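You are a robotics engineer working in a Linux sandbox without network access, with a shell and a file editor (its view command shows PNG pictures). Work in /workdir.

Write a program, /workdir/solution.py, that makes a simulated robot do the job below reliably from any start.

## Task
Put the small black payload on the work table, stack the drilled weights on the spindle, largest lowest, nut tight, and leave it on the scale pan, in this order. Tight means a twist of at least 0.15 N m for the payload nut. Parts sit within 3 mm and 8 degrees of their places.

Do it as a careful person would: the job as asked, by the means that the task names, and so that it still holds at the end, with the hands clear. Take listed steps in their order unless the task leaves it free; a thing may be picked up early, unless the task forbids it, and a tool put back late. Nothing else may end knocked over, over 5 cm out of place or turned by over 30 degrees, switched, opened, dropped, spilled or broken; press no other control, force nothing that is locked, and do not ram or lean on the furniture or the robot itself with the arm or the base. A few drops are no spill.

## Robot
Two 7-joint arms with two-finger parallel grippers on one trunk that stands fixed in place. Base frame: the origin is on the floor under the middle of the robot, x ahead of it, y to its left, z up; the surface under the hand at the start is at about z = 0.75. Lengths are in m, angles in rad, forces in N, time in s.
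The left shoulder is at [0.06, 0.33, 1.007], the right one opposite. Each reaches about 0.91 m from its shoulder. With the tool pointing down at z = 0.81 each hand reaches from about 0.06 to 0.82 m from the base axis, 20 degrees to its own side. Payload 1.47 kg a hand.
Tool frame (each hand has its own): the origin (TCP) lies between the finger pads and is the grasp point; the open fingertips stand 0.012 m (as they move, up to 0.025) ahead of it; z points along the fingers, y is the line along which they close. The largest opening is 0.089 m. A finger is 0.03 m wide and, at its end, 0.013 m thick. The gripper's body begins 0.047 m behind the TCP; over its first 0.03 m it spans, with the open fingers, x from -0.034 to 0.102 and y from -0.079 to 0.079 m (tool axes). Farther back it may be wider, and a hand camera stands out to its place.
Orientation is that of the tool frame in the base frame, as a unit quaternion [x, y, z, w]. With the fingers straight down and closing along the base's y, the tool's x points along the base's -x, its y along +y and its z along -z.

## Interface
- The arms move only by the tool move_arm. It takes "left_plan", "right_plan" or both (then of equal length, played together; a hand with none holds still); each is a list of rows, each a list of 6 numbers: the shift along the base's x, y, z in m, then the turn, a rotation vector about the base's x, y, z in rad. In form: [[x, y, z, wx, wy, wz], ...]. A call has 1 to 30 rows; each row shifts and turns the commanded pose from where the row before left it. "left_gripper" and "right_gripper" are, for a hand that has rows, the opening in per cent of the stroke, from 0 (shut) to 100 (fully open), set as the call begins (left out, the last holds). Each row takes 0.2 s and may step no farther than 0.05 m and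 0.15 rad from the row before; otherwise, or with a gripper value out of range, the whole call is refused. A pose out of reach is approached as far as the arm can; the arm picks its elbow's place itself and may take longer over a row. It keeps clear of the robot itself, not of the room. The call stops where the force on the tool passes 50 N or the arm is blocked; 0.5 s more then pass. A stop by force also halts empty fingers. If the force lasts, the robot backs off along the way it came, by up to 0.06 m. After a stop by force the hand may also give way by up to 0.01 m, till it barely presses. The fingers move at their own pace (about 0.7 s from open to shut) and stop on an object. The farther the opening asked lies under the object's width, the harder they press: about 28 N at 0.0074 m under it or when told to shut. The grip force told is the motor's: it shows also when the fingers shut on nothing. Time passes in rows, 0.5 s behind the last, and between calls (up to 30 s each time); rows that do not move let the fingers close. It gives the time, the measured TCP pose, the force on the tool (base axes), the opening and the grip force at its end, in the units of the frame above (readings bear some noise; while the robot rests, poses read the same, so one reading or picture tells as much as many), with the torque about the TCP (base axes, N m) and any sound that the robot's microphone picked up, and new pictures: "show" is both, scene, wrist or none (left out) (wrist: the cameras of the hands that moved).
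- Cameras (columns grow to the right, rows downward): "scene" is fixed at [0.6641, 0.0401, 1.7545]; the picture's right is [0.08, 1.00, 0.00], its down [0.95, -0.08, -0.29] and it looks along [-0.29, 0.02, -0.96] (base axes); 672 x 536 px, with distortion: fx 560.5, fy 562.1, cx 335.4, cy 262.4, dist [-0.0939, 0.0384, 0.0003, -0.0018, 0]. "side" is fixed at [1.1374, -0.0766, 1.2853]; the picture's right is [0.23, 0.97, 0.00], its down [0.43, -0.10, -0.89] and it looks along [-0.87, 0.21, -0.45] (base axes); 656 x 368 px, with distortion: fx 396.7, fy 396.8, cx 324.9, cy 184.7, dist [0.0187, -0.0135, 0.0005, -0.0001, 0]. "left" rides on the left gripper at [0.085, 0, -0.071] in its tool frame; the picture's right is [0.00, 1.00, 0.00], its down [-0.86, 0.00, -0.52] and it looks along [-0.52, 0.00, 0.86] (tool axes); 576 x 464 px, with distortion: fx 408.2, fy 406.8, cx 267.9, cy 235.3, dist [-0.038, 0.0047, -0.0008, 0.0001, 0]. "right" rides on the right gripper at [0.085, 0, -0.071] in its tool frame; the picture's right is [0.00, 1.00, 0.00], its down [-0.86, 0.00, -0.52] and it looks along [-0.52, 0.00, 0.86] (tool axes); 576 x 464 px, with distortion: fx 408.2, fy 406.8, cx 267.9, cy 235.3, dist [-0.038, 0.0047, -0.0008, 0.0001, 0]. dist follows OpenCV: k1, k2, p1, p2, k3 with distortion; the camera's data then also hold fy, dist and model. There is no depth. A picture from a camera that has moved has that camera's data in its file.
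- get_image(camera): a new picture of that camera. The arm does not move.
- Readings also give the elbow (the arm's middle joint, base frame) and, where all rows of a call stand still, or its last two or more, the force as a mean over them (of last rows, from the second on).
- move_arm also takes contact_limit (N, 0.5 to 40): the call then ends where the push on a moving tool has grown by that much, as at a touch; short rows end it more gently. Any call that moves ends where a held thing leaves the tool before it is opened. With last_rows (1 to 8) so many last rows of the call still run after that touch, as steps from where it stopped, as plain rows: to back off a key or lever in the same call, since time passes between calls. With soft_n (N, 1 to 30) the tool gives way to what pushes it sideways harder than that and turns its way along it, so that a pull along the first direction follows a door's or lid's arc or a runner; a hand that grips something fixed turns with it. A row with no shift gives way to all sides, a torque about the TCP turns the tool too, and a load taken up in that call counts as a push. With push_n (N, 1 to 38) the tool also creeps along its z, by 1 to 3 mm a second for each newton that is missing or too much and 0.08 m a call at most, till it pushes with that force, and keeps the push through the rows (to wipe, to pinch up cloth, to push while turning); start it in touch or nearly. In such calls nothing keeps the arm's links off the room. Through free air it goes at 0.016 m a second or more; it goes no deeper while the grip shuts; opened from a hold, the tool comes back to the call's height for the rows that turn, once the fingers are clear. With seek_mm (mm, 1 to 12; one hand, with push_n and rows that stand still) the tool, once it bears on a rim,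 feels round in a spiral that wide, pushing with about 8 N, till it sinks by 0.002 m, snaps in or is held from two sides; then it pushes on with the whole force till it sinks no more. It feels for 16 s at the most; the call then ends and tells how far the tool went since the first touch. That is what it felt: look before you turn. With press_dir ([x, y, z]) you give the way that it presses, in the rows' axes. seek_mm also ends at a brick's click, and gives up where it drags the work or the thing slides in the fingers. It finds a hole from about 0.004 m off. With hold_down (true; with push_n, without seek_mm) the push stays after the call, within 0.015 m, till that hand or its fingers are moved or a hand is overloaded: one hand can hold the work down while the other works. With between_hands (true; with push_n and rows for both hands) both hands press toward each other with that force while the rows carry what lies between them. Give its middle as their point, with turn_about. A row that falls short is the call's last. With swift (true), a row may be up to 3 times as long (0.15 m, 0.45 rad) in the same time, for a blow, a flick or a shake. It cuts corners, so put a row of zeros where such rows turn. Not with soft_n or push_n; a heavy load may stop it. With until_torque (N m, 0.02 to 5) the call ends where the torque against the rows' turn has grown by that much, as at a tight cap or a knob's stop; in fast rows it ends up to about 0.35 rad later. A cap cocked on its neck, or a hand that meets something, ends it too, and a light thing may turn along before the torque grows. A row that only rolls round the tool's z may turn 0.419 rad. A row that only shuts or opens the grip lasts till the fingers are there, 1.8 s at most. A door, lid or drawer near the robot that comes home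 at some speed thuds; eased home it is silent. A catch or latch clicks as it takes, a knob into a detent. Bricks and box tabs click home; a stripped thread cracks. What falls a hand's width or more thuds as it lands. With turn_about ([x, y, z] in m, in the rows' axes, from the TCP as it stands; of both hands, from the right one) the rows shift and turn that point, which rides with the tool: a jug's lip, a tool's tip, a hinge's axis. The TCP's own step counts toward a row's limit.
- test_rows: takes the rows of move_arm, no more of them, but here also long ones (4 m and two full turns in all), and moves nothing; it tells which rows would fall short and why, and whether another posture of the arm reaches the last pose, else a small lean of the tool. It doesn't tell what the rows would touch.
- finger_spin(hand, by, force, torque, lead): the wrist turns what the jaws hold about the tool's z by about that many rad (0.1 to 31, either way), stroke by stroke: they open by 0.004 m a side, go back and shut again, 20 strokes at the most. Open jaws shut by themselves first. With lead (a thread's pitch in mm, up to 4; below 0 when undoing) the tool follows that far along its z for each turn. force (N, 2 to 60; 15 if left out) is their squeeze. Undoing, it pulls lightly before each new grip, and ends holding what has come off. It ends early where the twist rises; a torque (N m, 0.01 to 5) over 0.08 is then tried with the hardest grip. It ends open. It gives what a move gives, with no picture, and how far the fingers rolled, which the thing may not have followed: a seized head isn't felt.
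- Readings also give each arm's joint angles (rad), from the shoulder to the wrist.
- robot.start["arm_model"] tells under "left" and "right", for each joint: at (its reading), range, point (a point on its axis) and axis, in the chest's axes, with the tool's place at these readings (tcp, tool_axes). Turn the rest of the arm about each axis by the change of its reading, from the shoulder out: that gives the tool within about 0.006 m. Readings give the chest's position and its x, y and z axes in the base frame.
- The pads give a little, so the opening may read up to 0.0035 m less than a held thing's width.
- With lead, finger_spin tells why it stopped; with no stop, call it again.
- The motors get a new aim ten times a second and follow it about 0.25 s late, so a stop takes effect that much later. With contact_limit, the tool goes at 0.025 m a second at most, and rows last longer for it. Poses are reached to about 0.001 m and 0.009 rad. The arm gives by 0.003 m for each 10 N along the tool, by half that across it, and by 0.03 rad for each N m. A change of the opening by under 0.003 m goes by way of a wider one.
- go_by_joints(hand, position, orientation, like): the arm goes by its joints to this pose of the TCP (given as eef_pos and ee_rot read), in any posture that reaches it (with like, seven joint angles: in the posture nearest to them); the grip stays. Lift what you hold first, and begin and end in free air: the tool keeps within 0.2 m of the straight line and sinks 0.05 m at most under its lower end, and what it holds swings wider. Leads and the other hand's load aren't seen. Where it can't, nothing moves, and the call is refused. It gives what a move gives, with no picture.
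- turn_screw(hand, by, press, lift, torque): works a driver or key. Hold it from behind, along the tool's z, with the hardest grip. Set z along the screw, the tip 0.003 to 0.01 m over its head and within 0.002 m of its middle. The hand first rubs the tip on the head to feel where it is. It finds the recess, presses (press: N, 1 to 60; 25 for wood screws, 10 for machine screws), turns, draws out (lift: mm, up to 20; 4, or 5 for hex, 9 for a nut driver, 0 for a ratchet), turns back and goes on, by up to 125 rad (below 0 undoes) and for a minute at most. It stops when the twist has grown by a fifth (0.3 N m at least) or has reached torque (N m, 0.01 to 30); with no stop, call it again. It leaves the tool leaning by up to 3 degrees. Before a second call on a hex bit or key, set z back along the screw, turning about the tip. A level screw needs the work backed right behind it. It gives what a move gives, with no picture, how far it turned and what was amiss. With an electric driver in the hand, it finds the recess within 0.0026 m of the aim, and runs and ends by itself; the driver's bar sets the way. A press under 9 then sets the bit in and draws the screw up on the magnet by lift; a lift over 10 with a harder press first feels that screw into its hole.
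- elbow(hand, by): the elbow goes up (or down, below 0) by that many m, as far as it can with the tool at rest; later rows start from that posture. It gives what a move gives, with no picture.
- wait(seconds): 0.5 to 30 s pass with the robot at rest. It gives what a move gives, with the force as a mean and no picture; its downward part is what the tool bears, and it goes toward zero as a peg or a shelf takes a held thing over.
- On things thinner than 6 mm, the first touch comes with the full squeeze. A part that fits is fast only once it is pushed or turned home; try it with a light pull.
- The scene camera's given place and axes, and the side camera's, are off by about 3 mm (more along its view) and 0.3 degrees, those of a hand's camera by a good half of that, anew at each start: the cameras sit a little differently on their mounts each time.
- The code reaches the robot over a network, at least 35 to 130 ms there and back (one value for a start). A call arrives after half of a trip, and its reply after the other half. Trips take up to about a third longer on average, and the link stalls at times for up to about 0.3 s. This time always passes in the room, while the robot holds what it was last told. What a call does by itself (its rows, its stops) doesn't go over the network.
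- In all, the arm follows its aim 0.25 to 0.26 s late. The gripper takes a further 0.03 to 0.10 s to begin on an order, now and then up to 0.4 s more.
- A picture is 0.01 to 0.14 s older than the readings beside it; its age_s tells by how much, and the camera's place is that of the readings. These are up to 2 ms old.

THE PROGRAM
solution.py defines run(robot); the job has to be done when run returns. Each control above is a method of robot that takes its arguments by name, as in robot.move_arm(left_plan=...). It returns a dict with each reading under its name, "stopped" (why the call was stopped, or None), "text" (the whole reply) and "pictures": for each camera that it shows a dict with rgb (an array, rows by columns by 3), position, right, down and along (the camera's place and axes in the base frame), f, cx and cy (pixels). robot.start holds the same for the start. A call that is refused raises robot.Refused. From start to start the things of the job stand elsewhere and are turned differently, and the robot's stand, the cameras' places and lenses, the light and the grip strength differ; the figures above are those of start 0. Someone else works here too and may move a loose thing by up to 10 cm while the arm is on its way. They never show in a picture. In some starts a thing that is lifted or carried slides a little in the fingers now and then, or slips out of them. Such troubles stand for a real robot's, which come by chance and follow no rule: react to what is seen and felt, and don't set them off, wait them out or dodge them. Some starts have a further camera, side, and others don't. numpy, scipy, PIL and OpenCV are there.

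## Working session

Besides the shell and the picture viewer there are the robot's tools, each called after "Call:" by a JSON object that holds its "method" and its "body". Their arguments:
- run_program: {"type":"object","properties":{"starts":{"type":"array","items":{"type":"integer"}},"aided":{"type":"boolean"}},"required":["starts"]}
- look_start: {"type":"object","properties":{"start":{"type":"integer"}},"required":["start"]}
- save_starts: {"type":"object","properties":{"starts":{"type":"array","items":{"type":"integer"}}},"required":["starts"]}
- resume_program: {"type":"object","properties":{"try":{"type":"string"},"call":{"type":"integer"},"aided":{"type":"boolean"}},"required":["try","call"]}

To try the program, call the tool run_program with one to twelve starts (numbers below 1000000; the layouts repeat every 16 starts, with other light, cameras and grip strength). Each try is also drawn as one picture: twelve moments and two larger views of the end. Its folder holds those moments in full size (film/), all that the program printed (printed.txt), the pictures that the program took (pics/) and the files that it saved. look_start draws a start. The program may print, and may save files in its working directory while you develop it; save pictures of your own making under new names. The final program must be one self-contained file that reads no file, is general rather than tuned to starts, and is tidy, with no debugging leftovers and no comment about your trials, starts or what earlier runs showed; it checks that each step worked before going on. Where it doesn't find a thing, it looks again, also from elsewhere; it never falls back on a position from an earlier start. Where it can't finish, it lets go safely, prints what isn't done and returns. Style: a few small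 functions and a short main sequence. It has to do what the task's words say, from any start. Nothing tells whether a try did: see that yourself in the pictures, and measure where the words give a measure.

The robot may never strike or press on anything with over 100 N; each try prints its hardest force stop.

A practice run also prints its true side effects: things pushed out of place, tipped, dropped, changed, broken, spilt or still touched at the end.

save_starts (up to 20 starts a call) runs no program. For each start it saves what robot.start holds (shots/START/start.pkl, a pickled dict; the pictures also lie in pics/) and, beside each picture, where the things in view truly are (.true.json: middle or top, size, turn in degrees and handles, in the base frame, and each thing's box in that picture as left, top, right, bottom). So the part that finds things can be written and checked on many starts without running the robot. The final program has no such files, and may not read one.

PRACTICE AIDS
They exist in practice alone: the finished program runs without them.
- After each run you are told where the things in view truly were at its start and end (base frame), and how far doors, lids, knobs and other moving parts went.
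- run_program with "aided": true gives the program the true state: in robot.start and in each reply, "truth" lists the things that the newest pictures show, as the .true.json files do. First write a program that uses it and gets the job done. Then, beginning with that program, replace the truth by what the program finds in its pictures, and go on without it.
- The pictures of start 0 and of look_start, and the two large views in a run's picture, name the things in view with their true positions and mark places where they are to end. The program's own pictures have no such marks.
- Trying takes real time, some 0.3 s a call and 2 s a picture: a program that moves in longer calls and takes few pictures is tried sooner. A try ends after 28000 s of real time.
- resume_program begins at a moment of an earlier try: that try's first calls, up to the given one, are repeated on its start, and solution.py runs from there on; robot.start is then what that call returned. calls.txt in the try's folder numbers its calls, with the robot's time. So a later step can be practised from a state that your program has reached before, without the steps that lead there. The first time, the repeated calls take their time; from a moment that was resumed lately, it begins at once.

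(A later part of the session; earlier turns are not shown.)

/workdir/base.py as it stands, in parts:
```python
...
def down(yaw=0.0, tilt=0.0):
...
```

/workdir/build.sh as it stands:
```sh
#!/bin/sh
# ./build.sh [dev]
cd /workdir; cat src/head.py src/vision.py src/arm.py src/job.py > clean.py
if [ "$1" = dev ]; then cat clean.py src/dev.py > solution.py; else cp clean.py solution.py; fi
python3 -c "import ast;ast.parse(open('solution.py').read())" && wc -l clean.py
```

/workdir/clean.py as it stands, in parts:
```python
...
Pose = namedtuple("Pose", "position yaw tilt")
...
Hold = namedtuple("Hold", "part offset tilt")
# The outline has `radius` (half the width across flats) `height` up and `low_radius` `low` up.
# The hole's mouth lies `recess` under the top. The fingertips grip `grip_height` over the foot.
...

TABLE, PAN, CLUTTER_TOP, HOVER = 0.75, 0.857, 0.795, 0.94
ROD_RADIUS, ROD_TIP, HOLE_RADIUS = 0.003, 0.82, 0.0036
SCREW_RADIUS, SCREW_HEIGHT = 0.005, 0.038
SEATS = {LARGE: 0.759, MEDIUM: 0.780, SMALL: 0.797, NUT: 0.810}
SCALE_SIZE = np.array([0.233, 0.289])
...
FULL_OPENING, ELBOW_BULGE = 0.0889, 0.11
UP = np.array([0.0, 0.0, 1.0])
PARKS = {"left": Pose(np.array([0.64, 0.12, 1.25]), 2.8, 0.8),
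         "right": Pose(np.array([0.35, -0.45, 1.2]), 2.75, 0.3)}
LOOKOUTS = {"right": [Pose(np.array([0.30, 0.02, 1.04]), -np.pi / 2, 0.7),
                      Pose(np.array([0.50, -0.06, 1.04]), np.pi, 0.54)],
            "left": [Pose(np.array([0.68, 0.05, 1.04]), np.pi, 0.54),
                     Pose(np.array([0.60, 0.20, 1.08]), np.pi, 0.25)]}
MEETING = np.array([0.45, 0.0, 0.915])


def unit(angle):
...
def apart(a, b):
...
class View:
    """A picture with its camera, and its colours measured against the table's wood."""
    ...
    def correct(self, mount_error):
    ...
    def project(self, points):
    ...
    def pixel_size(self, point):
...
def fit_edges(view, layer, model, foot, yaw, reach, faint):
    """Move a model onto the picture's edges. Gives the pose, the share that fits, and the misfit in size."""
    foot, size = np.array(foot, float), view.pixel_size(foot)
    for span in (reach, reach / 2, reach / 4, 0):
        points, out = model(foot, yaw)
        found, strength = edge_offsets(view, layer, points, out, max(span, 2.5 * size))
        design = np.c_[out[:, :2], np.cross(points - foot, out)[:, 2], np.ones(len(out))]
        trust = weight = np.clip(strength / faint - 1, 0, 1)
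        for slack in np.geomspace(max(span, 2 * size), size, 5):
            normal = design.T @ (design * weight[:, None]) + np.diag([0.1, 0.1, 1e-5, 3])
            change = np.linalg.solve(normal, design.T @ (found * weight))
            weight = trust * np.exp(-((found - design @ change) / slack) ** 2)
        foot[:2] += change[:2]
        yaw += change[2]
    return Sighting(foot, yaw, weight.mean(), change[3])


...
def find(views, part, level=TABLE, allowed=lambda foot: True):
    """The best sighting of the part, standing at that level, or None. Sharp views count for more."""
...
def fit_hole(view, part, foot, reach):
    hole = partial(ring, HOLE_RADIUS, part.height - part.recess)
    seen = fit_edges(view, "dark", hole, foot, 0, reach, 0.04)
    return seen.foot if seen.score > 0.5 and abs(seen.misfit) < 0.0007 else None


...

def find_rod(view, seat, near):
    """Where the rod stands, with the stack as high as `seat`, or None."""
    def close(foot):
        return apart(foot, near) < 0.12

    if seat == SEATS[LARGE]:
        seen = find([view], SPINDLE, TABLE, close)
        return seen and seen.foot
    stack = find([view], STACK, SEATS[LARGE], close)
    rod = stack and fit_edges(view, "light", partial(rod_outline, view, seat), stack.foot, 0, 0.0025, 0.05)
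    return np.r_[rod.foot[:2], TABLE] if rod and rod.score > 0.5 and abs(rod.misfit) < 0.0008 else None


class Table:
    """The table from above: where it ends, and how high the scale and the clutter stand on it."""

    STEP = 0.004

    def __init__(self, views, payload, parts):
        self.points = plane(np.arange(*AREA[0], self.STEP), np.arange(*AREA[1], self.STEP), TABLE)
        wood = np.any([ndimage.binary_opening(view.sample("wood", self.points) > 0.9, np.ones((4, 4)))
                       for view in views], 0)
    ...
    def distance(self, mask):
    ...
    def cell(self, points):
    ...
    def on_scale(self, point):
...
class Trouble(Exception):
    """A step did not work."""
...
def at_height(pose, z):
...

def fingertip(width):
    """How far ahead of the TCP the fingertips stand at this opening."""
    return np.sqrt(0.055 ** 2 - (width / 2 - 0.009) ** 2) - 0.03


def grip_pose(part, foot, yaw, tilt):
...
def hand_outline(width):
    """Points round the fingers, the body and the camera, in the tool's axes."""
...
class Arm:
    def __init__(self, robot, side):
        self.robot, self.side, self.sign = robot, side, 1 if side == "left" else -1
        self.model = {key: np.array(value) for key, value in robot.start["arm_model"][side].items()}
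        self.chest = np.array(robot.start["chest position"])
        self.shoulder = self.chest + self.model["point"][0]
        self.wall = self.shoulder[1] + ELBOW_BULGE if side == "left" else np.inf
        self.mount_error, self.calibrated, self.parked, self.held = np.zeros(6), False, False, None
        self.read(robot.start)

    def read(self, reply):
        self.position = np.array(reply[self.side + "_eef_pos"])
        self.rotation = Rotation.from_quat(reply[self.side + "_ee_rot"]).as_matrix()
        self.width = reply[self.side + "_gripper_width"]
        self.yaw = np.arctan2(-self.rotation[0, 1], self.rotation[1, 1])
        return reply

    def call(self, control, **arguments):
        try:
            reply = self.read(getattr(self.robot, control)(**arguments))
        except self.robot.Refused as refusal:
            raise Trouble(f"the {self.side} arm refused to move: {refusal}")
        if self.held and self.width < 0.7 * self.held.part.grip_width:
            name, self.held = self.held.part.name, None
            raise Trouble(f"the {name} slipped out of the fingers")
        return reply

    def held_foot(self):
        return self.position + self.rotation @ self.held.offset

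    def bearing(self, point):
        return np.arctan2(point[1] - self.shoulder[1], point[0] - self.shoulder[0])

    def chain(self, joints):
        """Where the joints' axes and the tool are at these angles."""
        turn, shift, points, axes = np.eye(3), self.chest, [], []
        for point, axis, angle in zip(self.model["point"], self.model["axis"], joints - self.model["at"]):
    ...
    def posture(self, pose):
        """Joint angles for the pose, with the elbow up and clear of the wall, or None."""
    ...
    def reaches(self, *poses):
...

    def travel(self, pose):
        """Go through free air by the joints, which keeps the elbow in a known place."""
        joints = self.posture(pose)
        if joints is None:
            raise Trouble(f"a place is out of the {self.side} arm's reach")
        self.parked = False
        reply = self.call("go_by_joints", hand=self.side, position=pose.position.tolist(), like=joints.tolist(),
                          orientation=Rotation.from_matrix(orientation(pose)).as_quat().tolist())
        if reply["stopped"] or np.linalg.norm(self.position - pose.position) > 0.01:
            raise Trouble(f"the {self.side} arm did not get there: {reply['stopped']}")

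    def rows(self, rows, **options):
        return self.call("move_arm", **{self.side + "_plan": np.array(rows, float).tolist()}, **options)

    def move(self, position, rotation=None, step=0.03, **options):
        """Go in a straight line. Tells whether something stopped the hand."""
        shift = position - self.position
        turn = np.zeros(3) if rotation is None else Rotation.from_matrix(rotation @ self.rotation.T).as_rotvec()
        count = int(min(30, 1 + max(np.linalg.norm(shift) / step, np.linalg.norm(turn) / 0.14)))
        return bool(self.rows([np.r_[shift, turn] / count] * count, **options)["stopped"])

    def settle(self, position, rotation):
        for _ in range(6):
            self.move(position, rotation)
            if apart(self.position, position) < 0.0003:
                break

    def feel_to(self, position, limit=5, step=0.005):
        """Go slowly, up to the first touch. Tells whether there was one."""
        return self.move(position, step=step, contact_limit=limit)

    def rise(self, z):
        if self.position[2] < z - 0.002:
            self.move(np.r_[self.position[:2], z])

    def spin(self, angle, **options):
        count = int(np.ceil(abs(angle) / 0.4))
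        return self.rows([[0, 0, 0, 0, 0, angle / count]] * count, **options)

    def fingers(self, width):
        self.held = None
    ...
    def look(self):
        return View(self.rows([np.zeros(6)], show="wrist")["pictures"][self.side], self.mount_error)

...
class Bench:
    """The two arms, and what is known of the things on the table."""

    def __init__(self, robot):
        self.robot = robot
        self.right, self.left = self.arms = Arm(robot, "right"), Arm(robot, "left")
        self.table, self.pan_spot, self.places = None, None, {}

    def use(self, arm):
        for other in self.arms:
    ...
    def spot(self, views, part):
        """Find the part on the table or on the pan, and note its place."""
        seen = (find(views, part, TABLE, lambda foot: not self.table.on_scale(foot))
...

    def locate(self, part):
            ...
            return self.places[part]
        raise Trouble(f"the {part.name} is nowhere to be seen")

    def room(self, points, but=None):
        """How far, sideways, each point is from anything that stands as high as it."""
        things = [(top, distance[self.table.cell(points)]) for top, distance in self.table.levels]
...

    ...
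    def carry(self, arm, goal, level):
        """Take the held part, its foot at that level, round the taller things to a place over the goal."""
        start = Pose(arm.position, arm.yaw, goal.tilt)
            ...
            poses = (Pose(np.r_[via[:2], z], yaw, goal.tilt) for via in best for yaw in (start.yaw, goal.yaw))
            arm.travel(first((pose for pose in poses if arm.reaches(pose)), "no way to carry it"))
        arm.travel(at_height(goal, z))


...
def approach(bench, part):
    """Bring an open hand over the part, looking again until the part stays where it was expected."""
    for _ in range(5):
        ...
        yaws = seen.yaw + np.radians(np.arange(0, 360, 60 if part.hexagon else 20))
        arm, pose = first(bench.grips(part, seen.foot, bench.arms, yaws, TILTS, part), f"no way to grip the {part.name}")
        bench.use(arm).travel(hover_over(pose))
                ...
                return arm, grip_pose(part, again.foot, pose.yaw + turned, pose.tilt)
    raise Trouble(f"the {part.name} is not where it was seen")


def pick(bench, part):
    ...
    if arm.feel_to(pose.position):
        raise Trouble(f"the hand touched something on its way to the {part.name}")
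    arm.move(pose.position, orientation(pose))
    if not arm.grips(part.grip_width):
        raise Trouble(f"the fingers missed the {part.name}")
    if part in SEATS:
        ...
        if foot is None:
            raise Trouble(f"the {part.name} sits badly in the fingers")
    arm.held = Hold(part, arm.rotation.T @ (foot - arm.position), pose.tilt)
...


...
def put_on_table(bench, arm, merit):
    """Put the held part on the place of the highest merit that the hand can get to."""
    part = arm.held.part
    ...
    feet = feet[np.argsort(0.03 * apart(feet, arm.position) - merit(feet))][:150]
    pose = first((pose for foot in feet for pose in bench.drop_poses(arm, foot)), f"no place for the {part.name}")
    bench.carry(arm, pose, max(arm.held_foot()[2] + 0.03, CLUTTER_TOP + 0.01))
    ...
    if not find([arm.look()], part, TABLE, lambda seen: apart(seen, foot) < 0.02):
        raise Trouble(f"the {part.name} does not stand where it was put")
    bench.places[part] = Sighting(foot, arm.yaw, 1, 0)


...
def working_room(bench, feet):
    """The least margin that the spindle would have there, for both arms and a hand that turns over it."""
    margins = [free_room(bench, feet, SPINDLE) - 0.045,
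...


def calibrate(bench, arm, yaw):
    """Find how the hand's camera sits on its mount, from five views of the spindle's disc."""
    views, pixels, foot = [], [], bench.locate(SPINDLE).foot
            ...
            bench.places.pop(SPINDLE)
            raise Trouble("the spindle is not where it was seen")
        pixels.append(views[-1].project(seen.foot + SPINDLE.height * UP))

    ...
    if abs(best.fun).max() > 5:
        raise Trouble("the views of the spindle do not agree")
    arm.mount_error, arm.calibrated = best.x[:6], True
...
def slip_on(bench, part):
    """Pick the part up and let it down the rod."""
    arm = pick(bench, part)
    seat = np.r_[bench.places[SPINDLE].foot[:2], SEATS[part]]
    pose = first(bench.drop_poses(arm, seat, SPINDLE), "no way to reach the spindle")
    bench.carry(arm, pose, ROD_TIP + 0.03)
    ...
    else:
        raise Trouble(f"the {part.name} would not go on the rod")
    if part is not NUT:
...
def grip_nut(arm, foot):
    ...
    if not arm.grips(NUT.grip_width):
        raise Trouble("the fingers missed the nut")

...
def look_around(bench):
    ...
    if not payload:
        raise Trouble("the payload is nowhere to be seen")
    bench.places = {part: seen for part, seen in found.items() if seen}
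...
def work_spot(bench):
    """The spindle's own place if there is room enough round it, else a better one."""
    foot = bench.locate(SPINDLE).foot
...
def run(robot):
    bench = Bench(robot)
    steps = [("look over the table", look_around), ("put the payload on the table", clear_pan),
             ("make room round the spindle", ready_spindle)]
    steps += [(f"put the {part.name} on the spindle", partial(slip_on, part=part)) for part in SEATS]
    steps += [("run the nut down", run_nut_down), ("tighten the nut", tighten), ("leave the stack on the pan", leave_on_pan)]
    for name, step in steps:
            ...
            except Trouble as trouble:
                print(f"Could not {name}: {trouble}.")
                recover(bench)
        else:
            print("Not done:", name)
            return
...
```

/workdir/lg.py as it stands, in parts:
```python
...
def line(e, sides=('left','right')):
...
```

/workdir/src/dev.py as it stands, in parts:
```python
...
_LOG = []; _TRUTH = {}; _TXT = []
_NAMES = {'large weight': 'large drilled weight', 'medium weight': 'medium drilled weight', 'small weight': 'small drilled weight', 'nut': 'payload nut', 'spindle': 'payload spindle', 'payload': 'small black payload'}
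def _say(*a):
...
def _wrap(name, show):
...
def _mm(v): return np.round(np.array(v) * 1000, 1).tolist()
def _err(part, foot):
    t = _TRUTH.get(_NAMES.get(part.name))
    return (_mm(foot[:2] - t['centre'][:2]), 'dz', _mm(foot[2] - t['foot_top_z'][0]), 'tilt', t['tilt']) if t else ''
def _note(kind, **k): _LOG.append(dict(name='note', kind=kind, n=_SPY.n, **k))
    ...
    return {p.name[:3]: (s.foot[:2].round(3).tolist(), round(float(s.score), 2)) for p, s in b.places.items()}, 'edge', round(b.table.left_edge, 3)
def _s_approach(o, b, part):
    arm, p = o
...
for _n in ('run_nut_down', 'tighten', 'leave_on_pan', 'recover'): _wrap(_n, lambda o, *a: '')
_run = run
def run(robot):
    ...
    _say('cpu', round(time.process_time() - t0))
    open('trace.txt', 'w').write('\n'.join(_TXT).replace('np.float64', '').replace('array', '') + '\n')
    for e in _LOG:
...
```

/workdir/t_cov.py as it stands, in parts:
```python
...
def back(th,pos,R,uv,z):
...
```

View /workdir/viz/a.png

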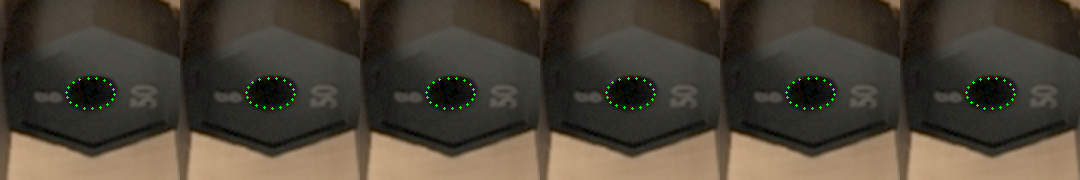

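```bash
cd /workdir && cp -r src src_v1 && python3 - <<'EOF'
import re
h=open('src/head.py').read()
a=h.index('# The outline has'); b=h.index('TABLE, PAN')
h=h[:a]+'''# A part's outline has `radius` (half the width across flats) at `height`, and `low_radius` at `low`.
# `top` is the height of its middle: the hole's mouth, the rod's tip or the screw's head.
# The fingertips grip it `grip_height` over its foot.
Part = namedtuple("Part", "name colour hexagon radius height low_radius low top grip_width grip_height")

LARGE = Part("large weight", "iron", True, 0.023, 0.021, 0.0202, 0.001, 0.0198, 0.046, 0.003)
MEDIUM = Part("medium weight", "iron", True, 0.017, 0.017, 0.015, 0.001, 0.0165, 0.034, 0.003)
SMALL = Part("small weight", "iron", True, 0.0136, 0.013, 0.012, 0.001, 0.012, 0.0272, 0.003)
NUT = Part("nut", "brass", False, 0.0127, 0.014, 0.0127, 0.0045, 0.0139, 0.0258, 0.003)
SPINDLE = Part("spindle", "steel", False, 0.022, 0.009, 0.022, 0.009, 0.07, 0.006, 0.045)
STACK = Part("stack", "iron", True, 0.023, 0.03, 0.0202, 0.01, 0.0739, 0.0258, 0.063)
PAYLOAD = LARGE._replace(name="payload", top=0.038)
BIG_WEIGHT = LARGE._replace(name="weight on the pan", radius=0.056, height=0.044, low_radius=0.05)

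'''+h[b:]
h=h.replace('''ROD_RADIUS, ROD_TIP, HOLE_RADIUS = 0.003, 0.82, 0.0036
SCREW_RADIUS, SCREW_HEIGHT = 0.005, 0.038
''','''ROD_TIP, ROD_RADIUS, HOLE_RADIUS, SCREW_RADIUS = 0.82, 0.003, 0.0037, 0.005
''')
h=h.replace('''MEETING = np.array([0.45, 0.0, 0.915])
''','''MEETING = np.array([0.45, 0.0, 0.95])
TILTS = np.radians([0, 8, 16, 24, 32, -8, -16])
WOUND, STROKE, STROKES = np.radians(335), np.radians(310), 8
NUDGES = 0.001 * np.array([[0, 0], [0, 0], [1.2, 0], [-1.2, 0], [0, 1], [0, -1]])
TIGHT_ENOUGH, AMPLY_TIGHT = 0.18, 0.24
''')
open('src/head.py','w').write(h)

v=open('src/vision.py').read()
v=v.replace('SCREW_HEIGHT','PAYLOAD.top').replace('part.height - part.recess','part.top')
v=v.replace('foot, size = np.array(foot, float), view.pixel_size(foot)','foot, size = np.array(foot, float), max(view.pixel_size(foot), 0.0004)')
v=v.replace('seen.score > 0.5 and abs(seen.misfit) < 0.0007','seen.score > 0.4 and abs(seen.misfit) < 0.0007')
a=v.index('def find_rod'); b=v.index('class Table')
v=v[:a]+'''def fit_rod(view, foot, seat):
    """The foot of the rod itself, where it can be made out over a stack as high as `seat`."""
    seen = fit_edges(view, "light", partial(rod_outline, view, seat), foot, 0, 0.002, 0.05)
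    return seen.foot if seen.score > 0.5 and abs(seen.misfit) < 0.0008 and apart(seen.foot, foot) < 0.002 else foot


'''+v[b:]
open('src/vision.py','w').write(v)

s=open('src/arm.py').read()
s=s.replace('''def fingertip(width):''','''def shifted(pose, shift):
    return pose._replace(position=pose.position + shift)


def hover_over(pose):
    return at_height(pose, max(HOVER, pose.position[2] + 0.09))


def fingertip(width):''')
a=s.index('        self.mount_error, self.calibrated'); b=s.index('    def held_foot')
s=s[:a]+'''        self.mount_error, self.calibrated, self.parked, self.held = np.zeros(6), False, False, None
        self.read(robot.start)
        self.aim = self.position, self.rotation
        camera = robot.start["pictures"][side]
        self.mount = {key: self.rotation.T @ camera[key] for key in ("right", "down", "along")}
        self.mount["position"] = self.rotation.T @ (camera["position"] - self.position)

    def read(self, reply):
        self.position = np.array(reply[self.side + "_eef_pos"])
        self.rotation = Rotation.from_quat(reply[self.side + "_ee_rot"]).as_matrix()
        self.yaw = np.arctan2(-self.rotation[0, 1], self.rotation[1, 1])
        self.width = reply[self.side + "_gripper_width"]
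        self.load = -reply[self.side + "_ft_force"][2]

    def call(self, control, aim, **arguments):
        """Run a control that aims the tool at a position and rotation, and notice a lost part."""
        try:
            reply = getattr(self.robot, control)(**arguments)
        except self.robot.Refused as refusal:
            raise Trouble(f"the {self.side} arm refused to move: {refusal}")
        self.read(reply)
        arrived = not reply["stopped"] and np.linalg.norm(aim[0] - self.position) < 0.004
        self.aim = aim if arrived else (self.position, self.rotation)
        if self.held and (self.width < 0.7 * self.held.part.grip_width or "left the tool" in str(reply["stopped"])):
            name, self.held = self.held.part.name, None
            raise Trouble(f"the {name} slipped out of the fingers")
        return reply

'''+s[b:]
a=s.index('    def travel')
s=s[:a]+'''    def travel(self, pose):
        """Go through free air by the joints, which keeps the elbow in a known place."""
        joints, rotation = self.posture(pose), orientation(pose)
        if joints is None:
            raise Trouble(f"a place is out of the {self.side} arm's reach")
        self.parked = False
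        reply = self.call("go_by_joints", (pose.position, rotation), hand=self.side, position=pose.position.tolist(),
                          orientation=Rotation.from_matrix(rotation).as_quat().tolist(), like=joints.tolist())
        if reply["stopped"] or np.linalg.norm(self.position - pose.position) > 0.01:
            raise Trouble(f"the {self.side} arm did not get there: {reply['stopped']}")

    def rows(self, shift=np.zeros(3), turn=np.zeros(3), count=1, **options):
        aim = self.aim[0] + shift, Rotation.from_rotvec(turn).as_matrix() @ self.aim[1]
        options[self.side + "_plan"] = [(np.r_[shift, turn] / count).tolist()] * count
        return self.call("move_arm", aim, **options)

    def move(self, position, rotation=None, step=0.03, **options):
        """Go in a straight line. Tells whether something stopped the hand."""
        shift = position - self.aim[0]
        turn = np.zeros(3) if rotation is None else Rotation.from_matrix(rotation @ self.aim[1].T).as_rotvec()
        count = int(min(30, 1 + max(np.linalg.norm(shift) / step, np.linalg.norm(turn) / 0.14)))
        return bool(self.rows(shift, turn, count, **options)["stopped"])

    def feel_to(self, position, limit=5, step=0.005):
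        """Go slowly, up to the first touch. Tells whether there was one."""
        return self.move(position, step=step, contact_limit=limit)

    def rise(self, z):
        if self.aim[0][2] < z - 0.002:
            self.move(np.r_[self.aim[0][:2], z])

    def spin(self, angle, **options):
        return self.rows(turn=angle * UP, count=int(np.ceil(abs(angle) / 0.4)), **options)

    def fingers(self, width):
        self.held = None
        self.rows(**{self.side + "_gripper": min(100.0, 100 * width / FULL_OPENING)})

    def grips(self, width):
        """Shut the fingers. Tells whether they stopped on something of that width."""
        self.fingers(0)
        return abs(self.width - width) < 0.0025

    def opening(self, part):
        return part.grip_width + (0.009 if self.calibrated and part in SEATS else 0.016)

    def look(self):
        """A picture, with the camera placed by the tool's pose, which is the steadier reading."""
        picture = dict(self.rows(show="wrist")["pictures"][self.side])
        picture.update({key: self.rotation @ vector for key, vector in self.mount.items()})
        picture["position"] += self.position
        return View(picture, self.mount_error)

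    def park(self):
        if not self.parked:
            self.rise(HOVER)
            self.travel(PARKS[self.side])
            self.parked = True
'''
open('src/arm.py','w').write(s)
EOF
cat > src/job.py <<'EOF'


def first(options, complaint):
    for option in options:
        return option
    raise Trouble(complaint)


class Bench:
    """The two arms, and what is known of the things on the table."""

    def __init__(self, robot):
        self.robot = robot
        self.right, self.left = self.arms = Arm(robot, "right"), Arm(robot, "left")
        self.table, self.pan_spot, self.places = None, None, {}

    def use(self, arm):
        for other in self.arms:
            if other is not arm:
                other.park()
        arm.rise(HOVER)
        return arm

    def surveys(self):
        """More and more pictures of the table, from new places each time."""
        views = []
        for shift in ([0, 0, 0], [0.05, 0.04, -0.04], [0.02, -0.06, -0.05]):
            for arm in self.arms:
                for pose in (shifted(pose, shift) for pose in LOOKOUTS[arm.side]):
                    if arm.reaches(pose):
                        self.use(arm).travel(pose)
                        views.append(arm.look())
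            views.append(View(self.robot.get_image(camera="scene")["pictures"]["scene"]))
            yield views

    def spot(self, views, part):
        """Find the part on the table or on the pan, and note its place."""
        def allowed(level, foot):
            taken = part is STACK and self.room(np.r_[foot[:2], level + 0.01], part) < 0
            return self.table.on_scale(foot) == (level == PAN) and not taken

        seen = find(views, part, TABLE, partial(allowed, TABLE)) or find(views, part, PAN, partial(allowed, PAN))
        if seen:
            self.places[part] = seen
        return seen

    def spot_again(self, view, part):
        self.places.pop(part, None)
        return self.spot([view], part)

    def locate(self, part):
        if part in self.places or any(self.spot(views, part) for views in self.surveys()):
            return self.places[part]
        raise Trouble(f"the {part.name} is nowhere to be seen")

    def room(self, points, but=None):
        """How far, sideways, each point is from anything that stands as high as it."""
        things = [(top, distance[self.table.cell(points)]) for top, distance in self.table.levels]
        things += [(seen.foot[2] + max(part.height, part.top), apart(points, seen.foot) - 1.15 * part.radius)
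                   for part, seen in self.places.items() if part is not but]
        return np.min([np.where(points[..., 2] < top + 0.005, gap, 1) for top, gap in things], 0)

    def free_room(self, feet, but=None):
        return np.minimum(self.room(feet, but), self.table.inside[self.table.cell(feet)])

    def ranked(self, options, part, but):
        """Of the (arm, pose, cost) options, those within reach, the roomiest and easiest first."""
        def merit(option):
            arm, pose, cost = option
            room = self.room(pose.position + hand_outline(arm.opening(part)) @ orientation(pose).T, but).min()
            return min(room, 0.012) - cost - 0.002 * arm.parked + 0.001 * np.cos(pose.yaw - arm.yaw)

        options = sorted(options, key=merit, reverse=True)
        return ((arm, pose) for arm, pose, _ in options if arm.reaches(pose, hover_over(pose)))

    def grip_for(self, part, arms):
        seen = self.locate(part)
        options = [(arm, grip_pose(part, seen.foot + aside * unit(yaw), yaw, tilt),
                    max(0.025 * tilt, -0.04 * tilt) + 0.7 * abs(aside))
                   for arm in arms for tilt in TILTS for aside in (0, 0.006, -0.006)
                   for yaw in seen.yaw + np.radians(np.arange(0, 360, 60 if part.hexagon else 20))]
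        return first(self.ranked(options, part, part), f"no way to grip the {part.name}")

    def drop_poses(self, arm, foot, but=None):
        """Poses that bring the held part's foot to that place."""
        poses = [Pose(foot, yaw, arm.held.tilt) for yaw in arm.yaw + np.radians(np.arange(0, 360, 20))]
        options = [(arm, shifted(pose, -orientation(pose) @ arm.held.offset), 0) for pose in poses]
        return (pose for _, pose in self.ranked(options, arm.held.part, but))

    def carry(self, arm, goal, level):
        """Take the held part, its foot at that level, round the taller things to a place over the goal."""
        start, z = arm.position, level + arm.position[2] - arm.held_foot()[2]
        arm.rise(z)
        if apart(start, goal.position) > 0.08:
            vias = self.table.points[::4, ::4].reshape(-1, 3)
            share = np.linspace(0.2, 1, 12)[:, None, None]
            ways = np.concatenate([end + share * (vias - end) for end in (start, goal.position)])
            ways[..., 2] = level - 0.005
            room = np.minimum(self.room(ways), self.table.inside[self.table.cell(ways)] + 0.02)
            detour = np.hypot(apart(vias, start), apart(vias, goal.position))
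            best = vias[np.argsort(0.1 * detour - np.minimum(room.min(0), 0.06))[:200]]
            poses = (Pose(np.r_[via[:2], z], yaw, goal.tilt) for via in best for yaw in (arm.yaw, goal.yaw))
            arm.travel(first((pose for pose in poses if arm.reaches(pose)), "no way to carry it"))
        arm.travel(at_height(goal, z))


def approach(bench, part, arms):
    """Bring an open hand over the part, looking again until the part stays where it was expected."""
    looked = None
    for _ in range(6):
        arm, pose = bench.grip_for(part, arms)
        if arm is looked and apart(pose.position, arm.position) < 0.012 and np.cos(pose.yaw - arm.yaw) > 0.98:
            return arm, pose
        bench.use(arm).travel(hover_over(pose))
        arm.fingers(arm.opening(part))
        view = arm.look()
        looked = arm if bench.spot_again(view, part) else None
        for other in SEATS.keys() & bench.places.keys() - {part}:
            bench.spot([view], other)
    raise Trouble(f"the {part.name} is not where it was seen")


def lower_round(arm, part, pose):
    arm.move(np.r_[pose.position[:2], arm.aim[0][2]], orientation(pose))
    if arm.feel_to(pose.position):
        raise Trouble(f"the hand touched something on its way to the {part.name}")


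def take_hold(bench, arm, part, tilt):
    """Shut the fingers on the part, and note how it sits in them."""
    foot = bench.places[part].foot
    if not arm.grips(part.grip_width):
        raise Trouble(f"the fingers missed the {part.name}")
    if part in SEATS:
        foot = fit_hole(arm.look(), part, foot, 0.004)
        if foot is None:
            raise Trouble(f"the {part.name} sits badly in the fingers")
    arm.held = Hold(part, arm.rotation.T @ (foot - arm.position), tilt)
    del bench.places[part]


def pick(bench, part, arms=None):
    arm, pose = approach(bench, part, arms or bench.arms)
    lower_round(arm, part, pose)
    take_hold(bench, arm, part, pose.tilt)
    return arm


def sight_hold(arm, view):
    """The held part's foot in the tool's axes. A hole that has moved in the picture has mostly slid down."""
    part, foot = arm.held.part, arm.held_foot()
    seen = fit_hole(view, part, foot, 0.006)
    if seen is None:
        raise Trouble(f"the {part.name} has shifted in the fingers")
    ray = seen + part.top * UP - view.eye
    slope = apart(seen, view.eye) / -ray[2]
    sunk = max(0, apart(foot, view.eye) - apart(seen, view.eye)) * slope / (slope ** 2 + 0.05)
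    return arm.rotation.T @ (seen - sunk * ray / ray[2] - arm.position)


def set_down(bench, arm, level):
    """Lower the held part until it stands, let go of it, and see that it stays."""
    part = arm.held.part
    touched = arm.feel_to(arm.aim[0] + (level - 0.006 - arm.held_foot()[2]) * UP, limit=6)
    foot = arm.held_foot()
    if not touched or foot[2] > level + 0.012:
        raise Trouble(f"the {part.name} found no place to stand")
    arm.fingers(arm.opening(part))
    arm.rise(max(HOVER, arm.position[2] + 0.09))
    seen = bench.spot_again(arm.look(), part)
    if not seen or apart(seen.foot, foot) > 0.02:
        raise Trouble(f"the {part.name} does not stand where it was put")


def put_on_table(bench, arm, merit):
    """Put the held part on the place of the highest merit that the hand can get to."""
    part = arm.held.part
    feet = bench.table.points[::2, ::2].reshape(-1, 3)
    feet = feet[abs(apart(feet, arm.shoulder) - 0.5) < 0.18 + 0.2 * abs(arm.held.tilt)]
    feet = feet[np.argsort(0.03 * apart(feet, arm.position) - merit(feet))][:150]
    pose = first((pose for foot in feet for pose in bench.drop_poses(arm, foot)), f"no place for the {part.name}")
    bench.carry(arm, pose, max(arm.held_foot()[2] + 0.02, CLUTTER_TOP + 0.015))
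    set_down(bench, arm, TABLE)


def working_room(bench, feet):
    """The least margin that the spindle would have there, for both arms and a hand that turns over it."""
    margins = [bench.free_room(feet, SPINDLE) - 0.045,
               bench.room(feet + (PAN - 0.01 - TABLE) * UP, PAYLOAD) - 0.06,
               bench.room(feet + (PAN + 0.03 - TABLE) * UP, PAYLOAD) - 0.105]
    return np.min(margins + [0.155 - abs(apart(feet, arm.shoulder) - 0.505) for arm in bench.arms], 0)


def work_spot(bench):
    """The spindle's own place if there is room enough round it, else a better one."""
    foot = bench.locate(SPINDLE).foot
    feet = np.r_[[foot], bench.table.points.reshape(-1, 3)]
    merit = np.minimum(working_room(bench, feet), 0.02) - 0.03 * apart(feet, foot)
    return foot if merit[0] > min(-0.005, merit.max() - 0.008) else feet[merit.argmax()]


def calibrate(bench, arm):
    """Find how the hand's camera sits on its mount, from five views of the spindle's disc."""
    views, pixels, foot = [], [], bench.locate(SPINDLE).foot
    bench.use(arm).fingers(FULL_OPENING)
    for turn, ahead, z in ((-1, -0.03, 0.95), (-1, -0.04, 0.88), (-1, 0.06, 0.88), (1, 0.06, 0.88), (1, -0.04, 0.88)):
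        yaw = arm.bearing(foot) + np.pi + turn
        arm.travel(at_height(Pose(foot - ahead * unit(yaw), yaw, 0), z))
        views.append(arm.look())
        seen = bench.spot_again(views[-1], SPINDLE)
        if not seen or apart(seen.foot, foot) > 0.012:
            raise Trouble("the spindle is not where it was seen")
        pixels.append(views[-1].project(seen.foot + SPINDLE.height * UP))

    def misfit(unknowns):
        middle = np.r_[unknowns[6:], TABLE + SPINDLE.height]
        shown = [view.correct(unknowns[:6]).project(middle) for view in views]
        return np.r_[np.ravel(np.subtract(shown, pixels)) / 0.25, unknowns[:3] / 0.002, unknowns[3:6] / 0.003]

    best = least_squares(misfit, np.r_[np.zeros(6), foot[:2]], x_scale=0.002)
    if abs(best.fun).max() > 5:
        raise Trouble("the views of the spindle do not agree")
    arm.mount_error, arm.calibrated = best.x[:6], True
    bench.places[SPINDLE] = seen._replace(foot=np.r_[best.x[6:], TABLE])


def sight_rod(bench, arm, pose, base):
    """See the rod and the held part's hole in one picture. Gives the TCP's place with the part on the tip."""
    part, expected = arm.held.part, bench.places[base].foot
    height = ROD_TIP + 0.05 + arm.position[2] - arm.held_foot()[2]
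    arm.move(np.r_[(expected + 0.03 * unit(pose.yaw))[:2], height], orientation(pose))
    view = arm.look()
    seen = bench.spot_again(view, base)
    if not seen or apart(seen.foot, expected) > 0.015:
        raise Trouble("the spindle is not where it was seen")
    rod = seen.foot if base is SPINDLE else fit_rod(view, seen.foot, SEATS[part])
    return np.r_[rod[:2], ROD_TIP] - orientation(pose) @ sight_hold(arm, view)


def enters(arm, on_tip, depth):
    """Lower the held part over the rod's tip. Tells whether it went down that far."""
    arm.move(on_tip + 0.018 * UP)
    arm.feel_to(on_tip - 0.008 * UP, limit=3, step=0.002)
    if on_tip[2] - 0.0024 < arm.position[2]:
        return False
    if depth > 0.012:
        arm.feel_to(on_tip - (depth + 0.003) * UP)
    return depth < 0.012 or arm.position[2] < on_tip[2] - 0.012


def look_around(bench):
    bench.right.park()
    for views in bench.surveys():
        payload = find(views, PAYLOAD, PAN)
        found = {part: find(views, part) for part in (SPINDLE, *SEATS)}
        if payload and all(found.values()):
            break
    if not payload:
        raise Trouble("the payload is nowhere to be seen")
    bench.places = {part: seen for part, seen in found.items() if seen}
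    bench.table = Table(views + [View(bench.robot.start["pictures"]["scene"])], payload.foot, bench.places)
    bench.places[PAYLOAD], bench.pan_spot = payload, payload.foot
    bench.left.wall = max(bench.left.wall, bench.table.left_edge) + 0.005


def clear_pan(bench):
    if bench.table.on_scale(bench.locate(PAYLOAD).foot):
        spot = work_spot(bench)
        put_on_table(bench, pick(bench, PAYLOAD),
                     lambda feet: np.minimum(bench.free_room(feet), apart(feet, spot) - 0.04).clip(max=0.08))


def ready_spindle(bench):
    spot = work_spot(bench)
    if apart(spot, bench.places[SPINDLE].foot) > 0:
        put_on_table(bench, pick(bench, SPINDLE), lambda feet: -apart(feet, spot))
    for arm in sorted(bench.arms, key=lambda arm: arm.parked):
        if not arm.calibrated:
            calibrate(bench, arm)


def slip_on(bench, part):
    """Pick the part up and let it down the rod."""
    base = SPINDLE if part is LARGE else STACK
    if base is SPINDLE:
        ready_spindle(bench)
    seat = np.r_[bench.locate(base).foot[:2], SEATS[part]]
    arm = pick(bench, part)
    pose = first(bench.drop_poses(arm, seat, base), "no way to reach the spindle")
    bench.carry(arm, pose, ROD_TIP + 0.03)
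    for nudge in NUDGES @ unit(pose.yaw + np.array([0, np.pi / 2])):
        if enters(arm, sight_rod(bench, arm, pose, base) + nudge, ROD_TIP - SEATS[part]):
            arm.fingers(arm.opening(part))
            arm.rise(HOVER)
            bench.places[STACK] = bench.places.pop(base)
            return
        arm.rise(arm.position[2] + 0.025)
    raise Trouble(f"the {part.name} would not go on the rod")


def reach_nut(bench):
    """Put the left hand's open fingers round the nut of the stack, the wrist wound back."""
    arm = bench.left
    for _ in range(4):
        foot = bench.locate(STACK).foot
        pose = grip_pose(STACK, foot, arm.bearing(foot) + WOUND, 0)
        bench.use(arm).travel(hover_over(pose))
        arm.fingers(arm.opening(STACK))
        seen = bench.spot_again(arm.look(), STACK)
        if seen and np.linalg.norm(seen.foot - foot) < 0.01:
            pose = shifted(pose, seen.foot - foot)
            lower_round(arm, STACK, pose)
            return pose
    raise Trouble("the stack is not where it was seen")


def turn_nut(bench):
    """Run the nut down, pressing the spindle to the table so that it stays behind, and lift the stack by it."""
    arm, pose = bench.left, reach_nut(bench)
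    for _ in range(STROKES):
        if not arm.grips(NUT.grip_width):
            raise Trouble("the fingers missed the nut")
        arm.spin(-STROKE, push_n=10)
        arm.fingers(arm.opening(STACK))
        arm.travel(pose)
    lift_stack(bench)


def lift_stack(bench):
    arm = bench.left
    if not arm.held:
        if arm.position[2] > bench.locate(STACK).foot[2] + 0.1:
            reach_nut(bench)
        take_hold(bench, arm, STACK, 0)
        arm.held = arm.held._replace(offset=arm.held.offset * [0, 0, 1])
        arm.rise(arm.position[2] + 0.02)
        if arm.load < 2.5:
            arm.held = Hold(NUT, arm.held.offset - 0.06 * UP, 0)
            raise Trouble("the nut has not caught the thread")


def twist(arm):
    """Turn the nut till the twist between the two hands is ample or falls again. Gives the most that it was."""
    torques, most, wound = [0], 0, WOUND
    while wound > WOUND - STROKE and most < AMPLY_TIGHT and not (most > TIGHT_ENOUGH and torques[-1] < most - 0.04):
        step = 0.05 if max(torques[-3:]) > 0.06 else 0.2
        reply, wound = arm.spin(-step), wound - step
        torques.append((reply["left_wrist_torque"][2] - reply["right_wrist_torque"][2]) / 2)
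        most = max(most, np.mean(torques[-2:]))
    return most


def tighten(bench):
    """Hold the lifted stack's disc with the right hand, and turn the nut against it with the left."""
    left, right = bench.left, bench.right
    lift_stack(bench)
    bench.carry(left, Pose(MEETING, left.bearing(MEETING) + WOUND, 0), MEETING[2])
    hold, pose = left.held, Pose(left.aim[0], left.yaw, 0)
    left.look()
    grip = Pose(left.held_foot() + [0, -0.008, SPINDLE.height - 0.018], -np.pi / 2, np.pi / 2)
    right.travel(shifted(grip, [0, -0.1, 0.08]))
    right.fingers(0.066)
    right.move(grip.position + [0, -0.07, 0])
    try:
        if right.feel_to(grip.position) or not right.grips(2 * SPINDLE.radius):
            raise Trouble("the right hand missed the disc")
        for _ in range(4):
            most = twist(left)
            if most > TIGHT_ENOUGH:
                return print(f"The nut is tight: {most:.2f} N m.")
            left.fingers(left.opening(STACK))
            left.travel(pose)
            left.fingers(0)
            left.held = hold
        raise Trouble("the nut does not get tight")
    finally:
        right.fingers(0.066)
        right.move(grip.position + [0, -0.07, 0])
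        right.move(grip.position + [0, -0.1, 0.08])
        right.park()


def leave_on_pan(bench):
    arm = bench.left
    lift_stack(bench)
    bench.carry(arm, first(bench.drop_poses(arm, bench.pan_spot), "no way to reach the pan"), PAN + 0.06)
    set_down(bench, arm, PAN)


def free_hands(bench):
    """Put down what a hand holds, and take the hands up from the table."""
    for arm in bench.arms:
        if arm.held:
            put_on_table(bench, arm, lambda feet: bench.free_room(feet).clip(max=0.06))
        elif not arm.parked:
            arm.fingers(arm.width + 0.009)
            arm.rise(HOVER)


def succeeds(bench, name, step):
    try:
        step(bench)
        return True
    except Trouble as trouble:
        print(f"Could not {name}: {trouble}.")
        return False


def achieves(bench, name, step):
    """Try a step up to five times, with free hands after each failure."""
    for _ in range(5):
        if succeeds(bench, name, step):
            return True
        any(succeeds(bench, "free the hands", free_hands) for _ in range(3))
    return False


def run(robot):
    bench = Bench(robot)
    steps = [("look over the table", look_around), ("put the payload on the table", clear_pan),
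             *((f"put the {part.name} on the spindle", partial(slip_on, part=part)) for part in SEATS),
             ("run the nut down", turn_nut), ("tighten the nut", tighten), ("leave the stack on the pan", leave_on_pan)]
    while steps and achieves(bench, *steps[0]):
        steps.pop(0)
    succeeds(bench, "take the hands away", lambda bench: [arm.park() for arm in bench.arms])
    print("Not done: " + "; ".join(name for name, _ in steps) + "." if steps else "Done.")
EOF
python3 - <<'EOF'
d=open('/workdir/src/dev.py').read()
a=d.index('def _s_approach'); b=d.index('_run = run')
d=d[:a]+'''def _s_approach(o, b, part, arms):
    arm, p = o
    room = b.room(p.position + hand_outline(arm.opening(part)) @ orientation(p).T, part).min()
    return part.name[:3], arm.side[0], p.position.round(3), 'yaw', round(np.degrees(p.yaw) % 360), 'tilt', round(np.degrees(p.tilt)), 'room', _mm(room), _err(part, b.places[part].foot)
def _s_hold(o, b, arm, part, tilt):
    _note('pick', part=part.name, side=arm.side, mount=arm.mount_error, foot=arm.held_foot(), tilt=tilt, cam=arm.mount)
    return part.name[:3], _mm(arm.held.offset), _err(part, arm.held_foot())
def _s_rod(tip, b, arm, pose, base):
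    off = _LAST['off']; rod = tip + orientation(pose) @ off; foot = arm.position + arm.rotation @ off
    _note('rod', part=arm.held.part.name, side=arm.side, mount=arm.mount_error, foot=foot, rod=rod, tilt=pose.tilt, cam=arm.mount, hexagon=b.places[base].foot)
    return _err(SPINDLE, rod)[:1], 'hex', _mm((rod - b.places[base].foot)[:2]), 'slid', _mm(off - arm.held.offset), _err(arm.held.part, foot)
_LAST = {}
_sh = sight_hold
def sight_hold(arm, view):
    _LAST['off'] = _sh(arm, view); return _LAST['off']
_wrap('look_around', _s_look); _wrap('approach', _s_approach); _wrap('take_hold', _s_hold); _wrap('sight_rod', _s_rod)
_wrap('put_on_table', lambda o, b, arm, m: arm.position.round(3))
_wrap('calibrate', lambda o, b, arm: (arm.side, _mm(arm.mount_error), _err(SPINDLE, b.places[SPINDLE].foot)[:1]))
_wrap('enters', lambda o, arm, tip, depth: (bool(o), _mm(arm.position - tip), _mm(depth)))
_wrap('reach_nut', lambda o, b: _err(SPINDLE, b.places[STACK].foot))
_wrap('twist', lambda o, arm: round(o, 3))
for _n in ('slip_on', 'turn_nut', 'tighten', 'leave_on_pan', 'free_hands', 'clear_pan'): _wrap(_n, lambda o, *a, **k: '')
'''+d[b:]
d=d.replace("'dz', _mm(foot[2] - t['foot_top_z'][0]), 'tilt', t['tilt'])","_mm(foot[2] - t['foot_top_z'][0]), t['tilt'])")
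d=d.replace("'payload': 'small black payload'}","'payload': 'small black payload', 'stack': 'payload spindle'}")
d=d.replace(".replace('array', '')",".replace('array', '').replace(\"'\", '').replace(', ', ',')")
open('/workdir/src/dev.py','w').write(d)
EOF
./build.sh dev; awk 'length>120' clean.py | wc -l
```

```text
881 clean.py
0
```

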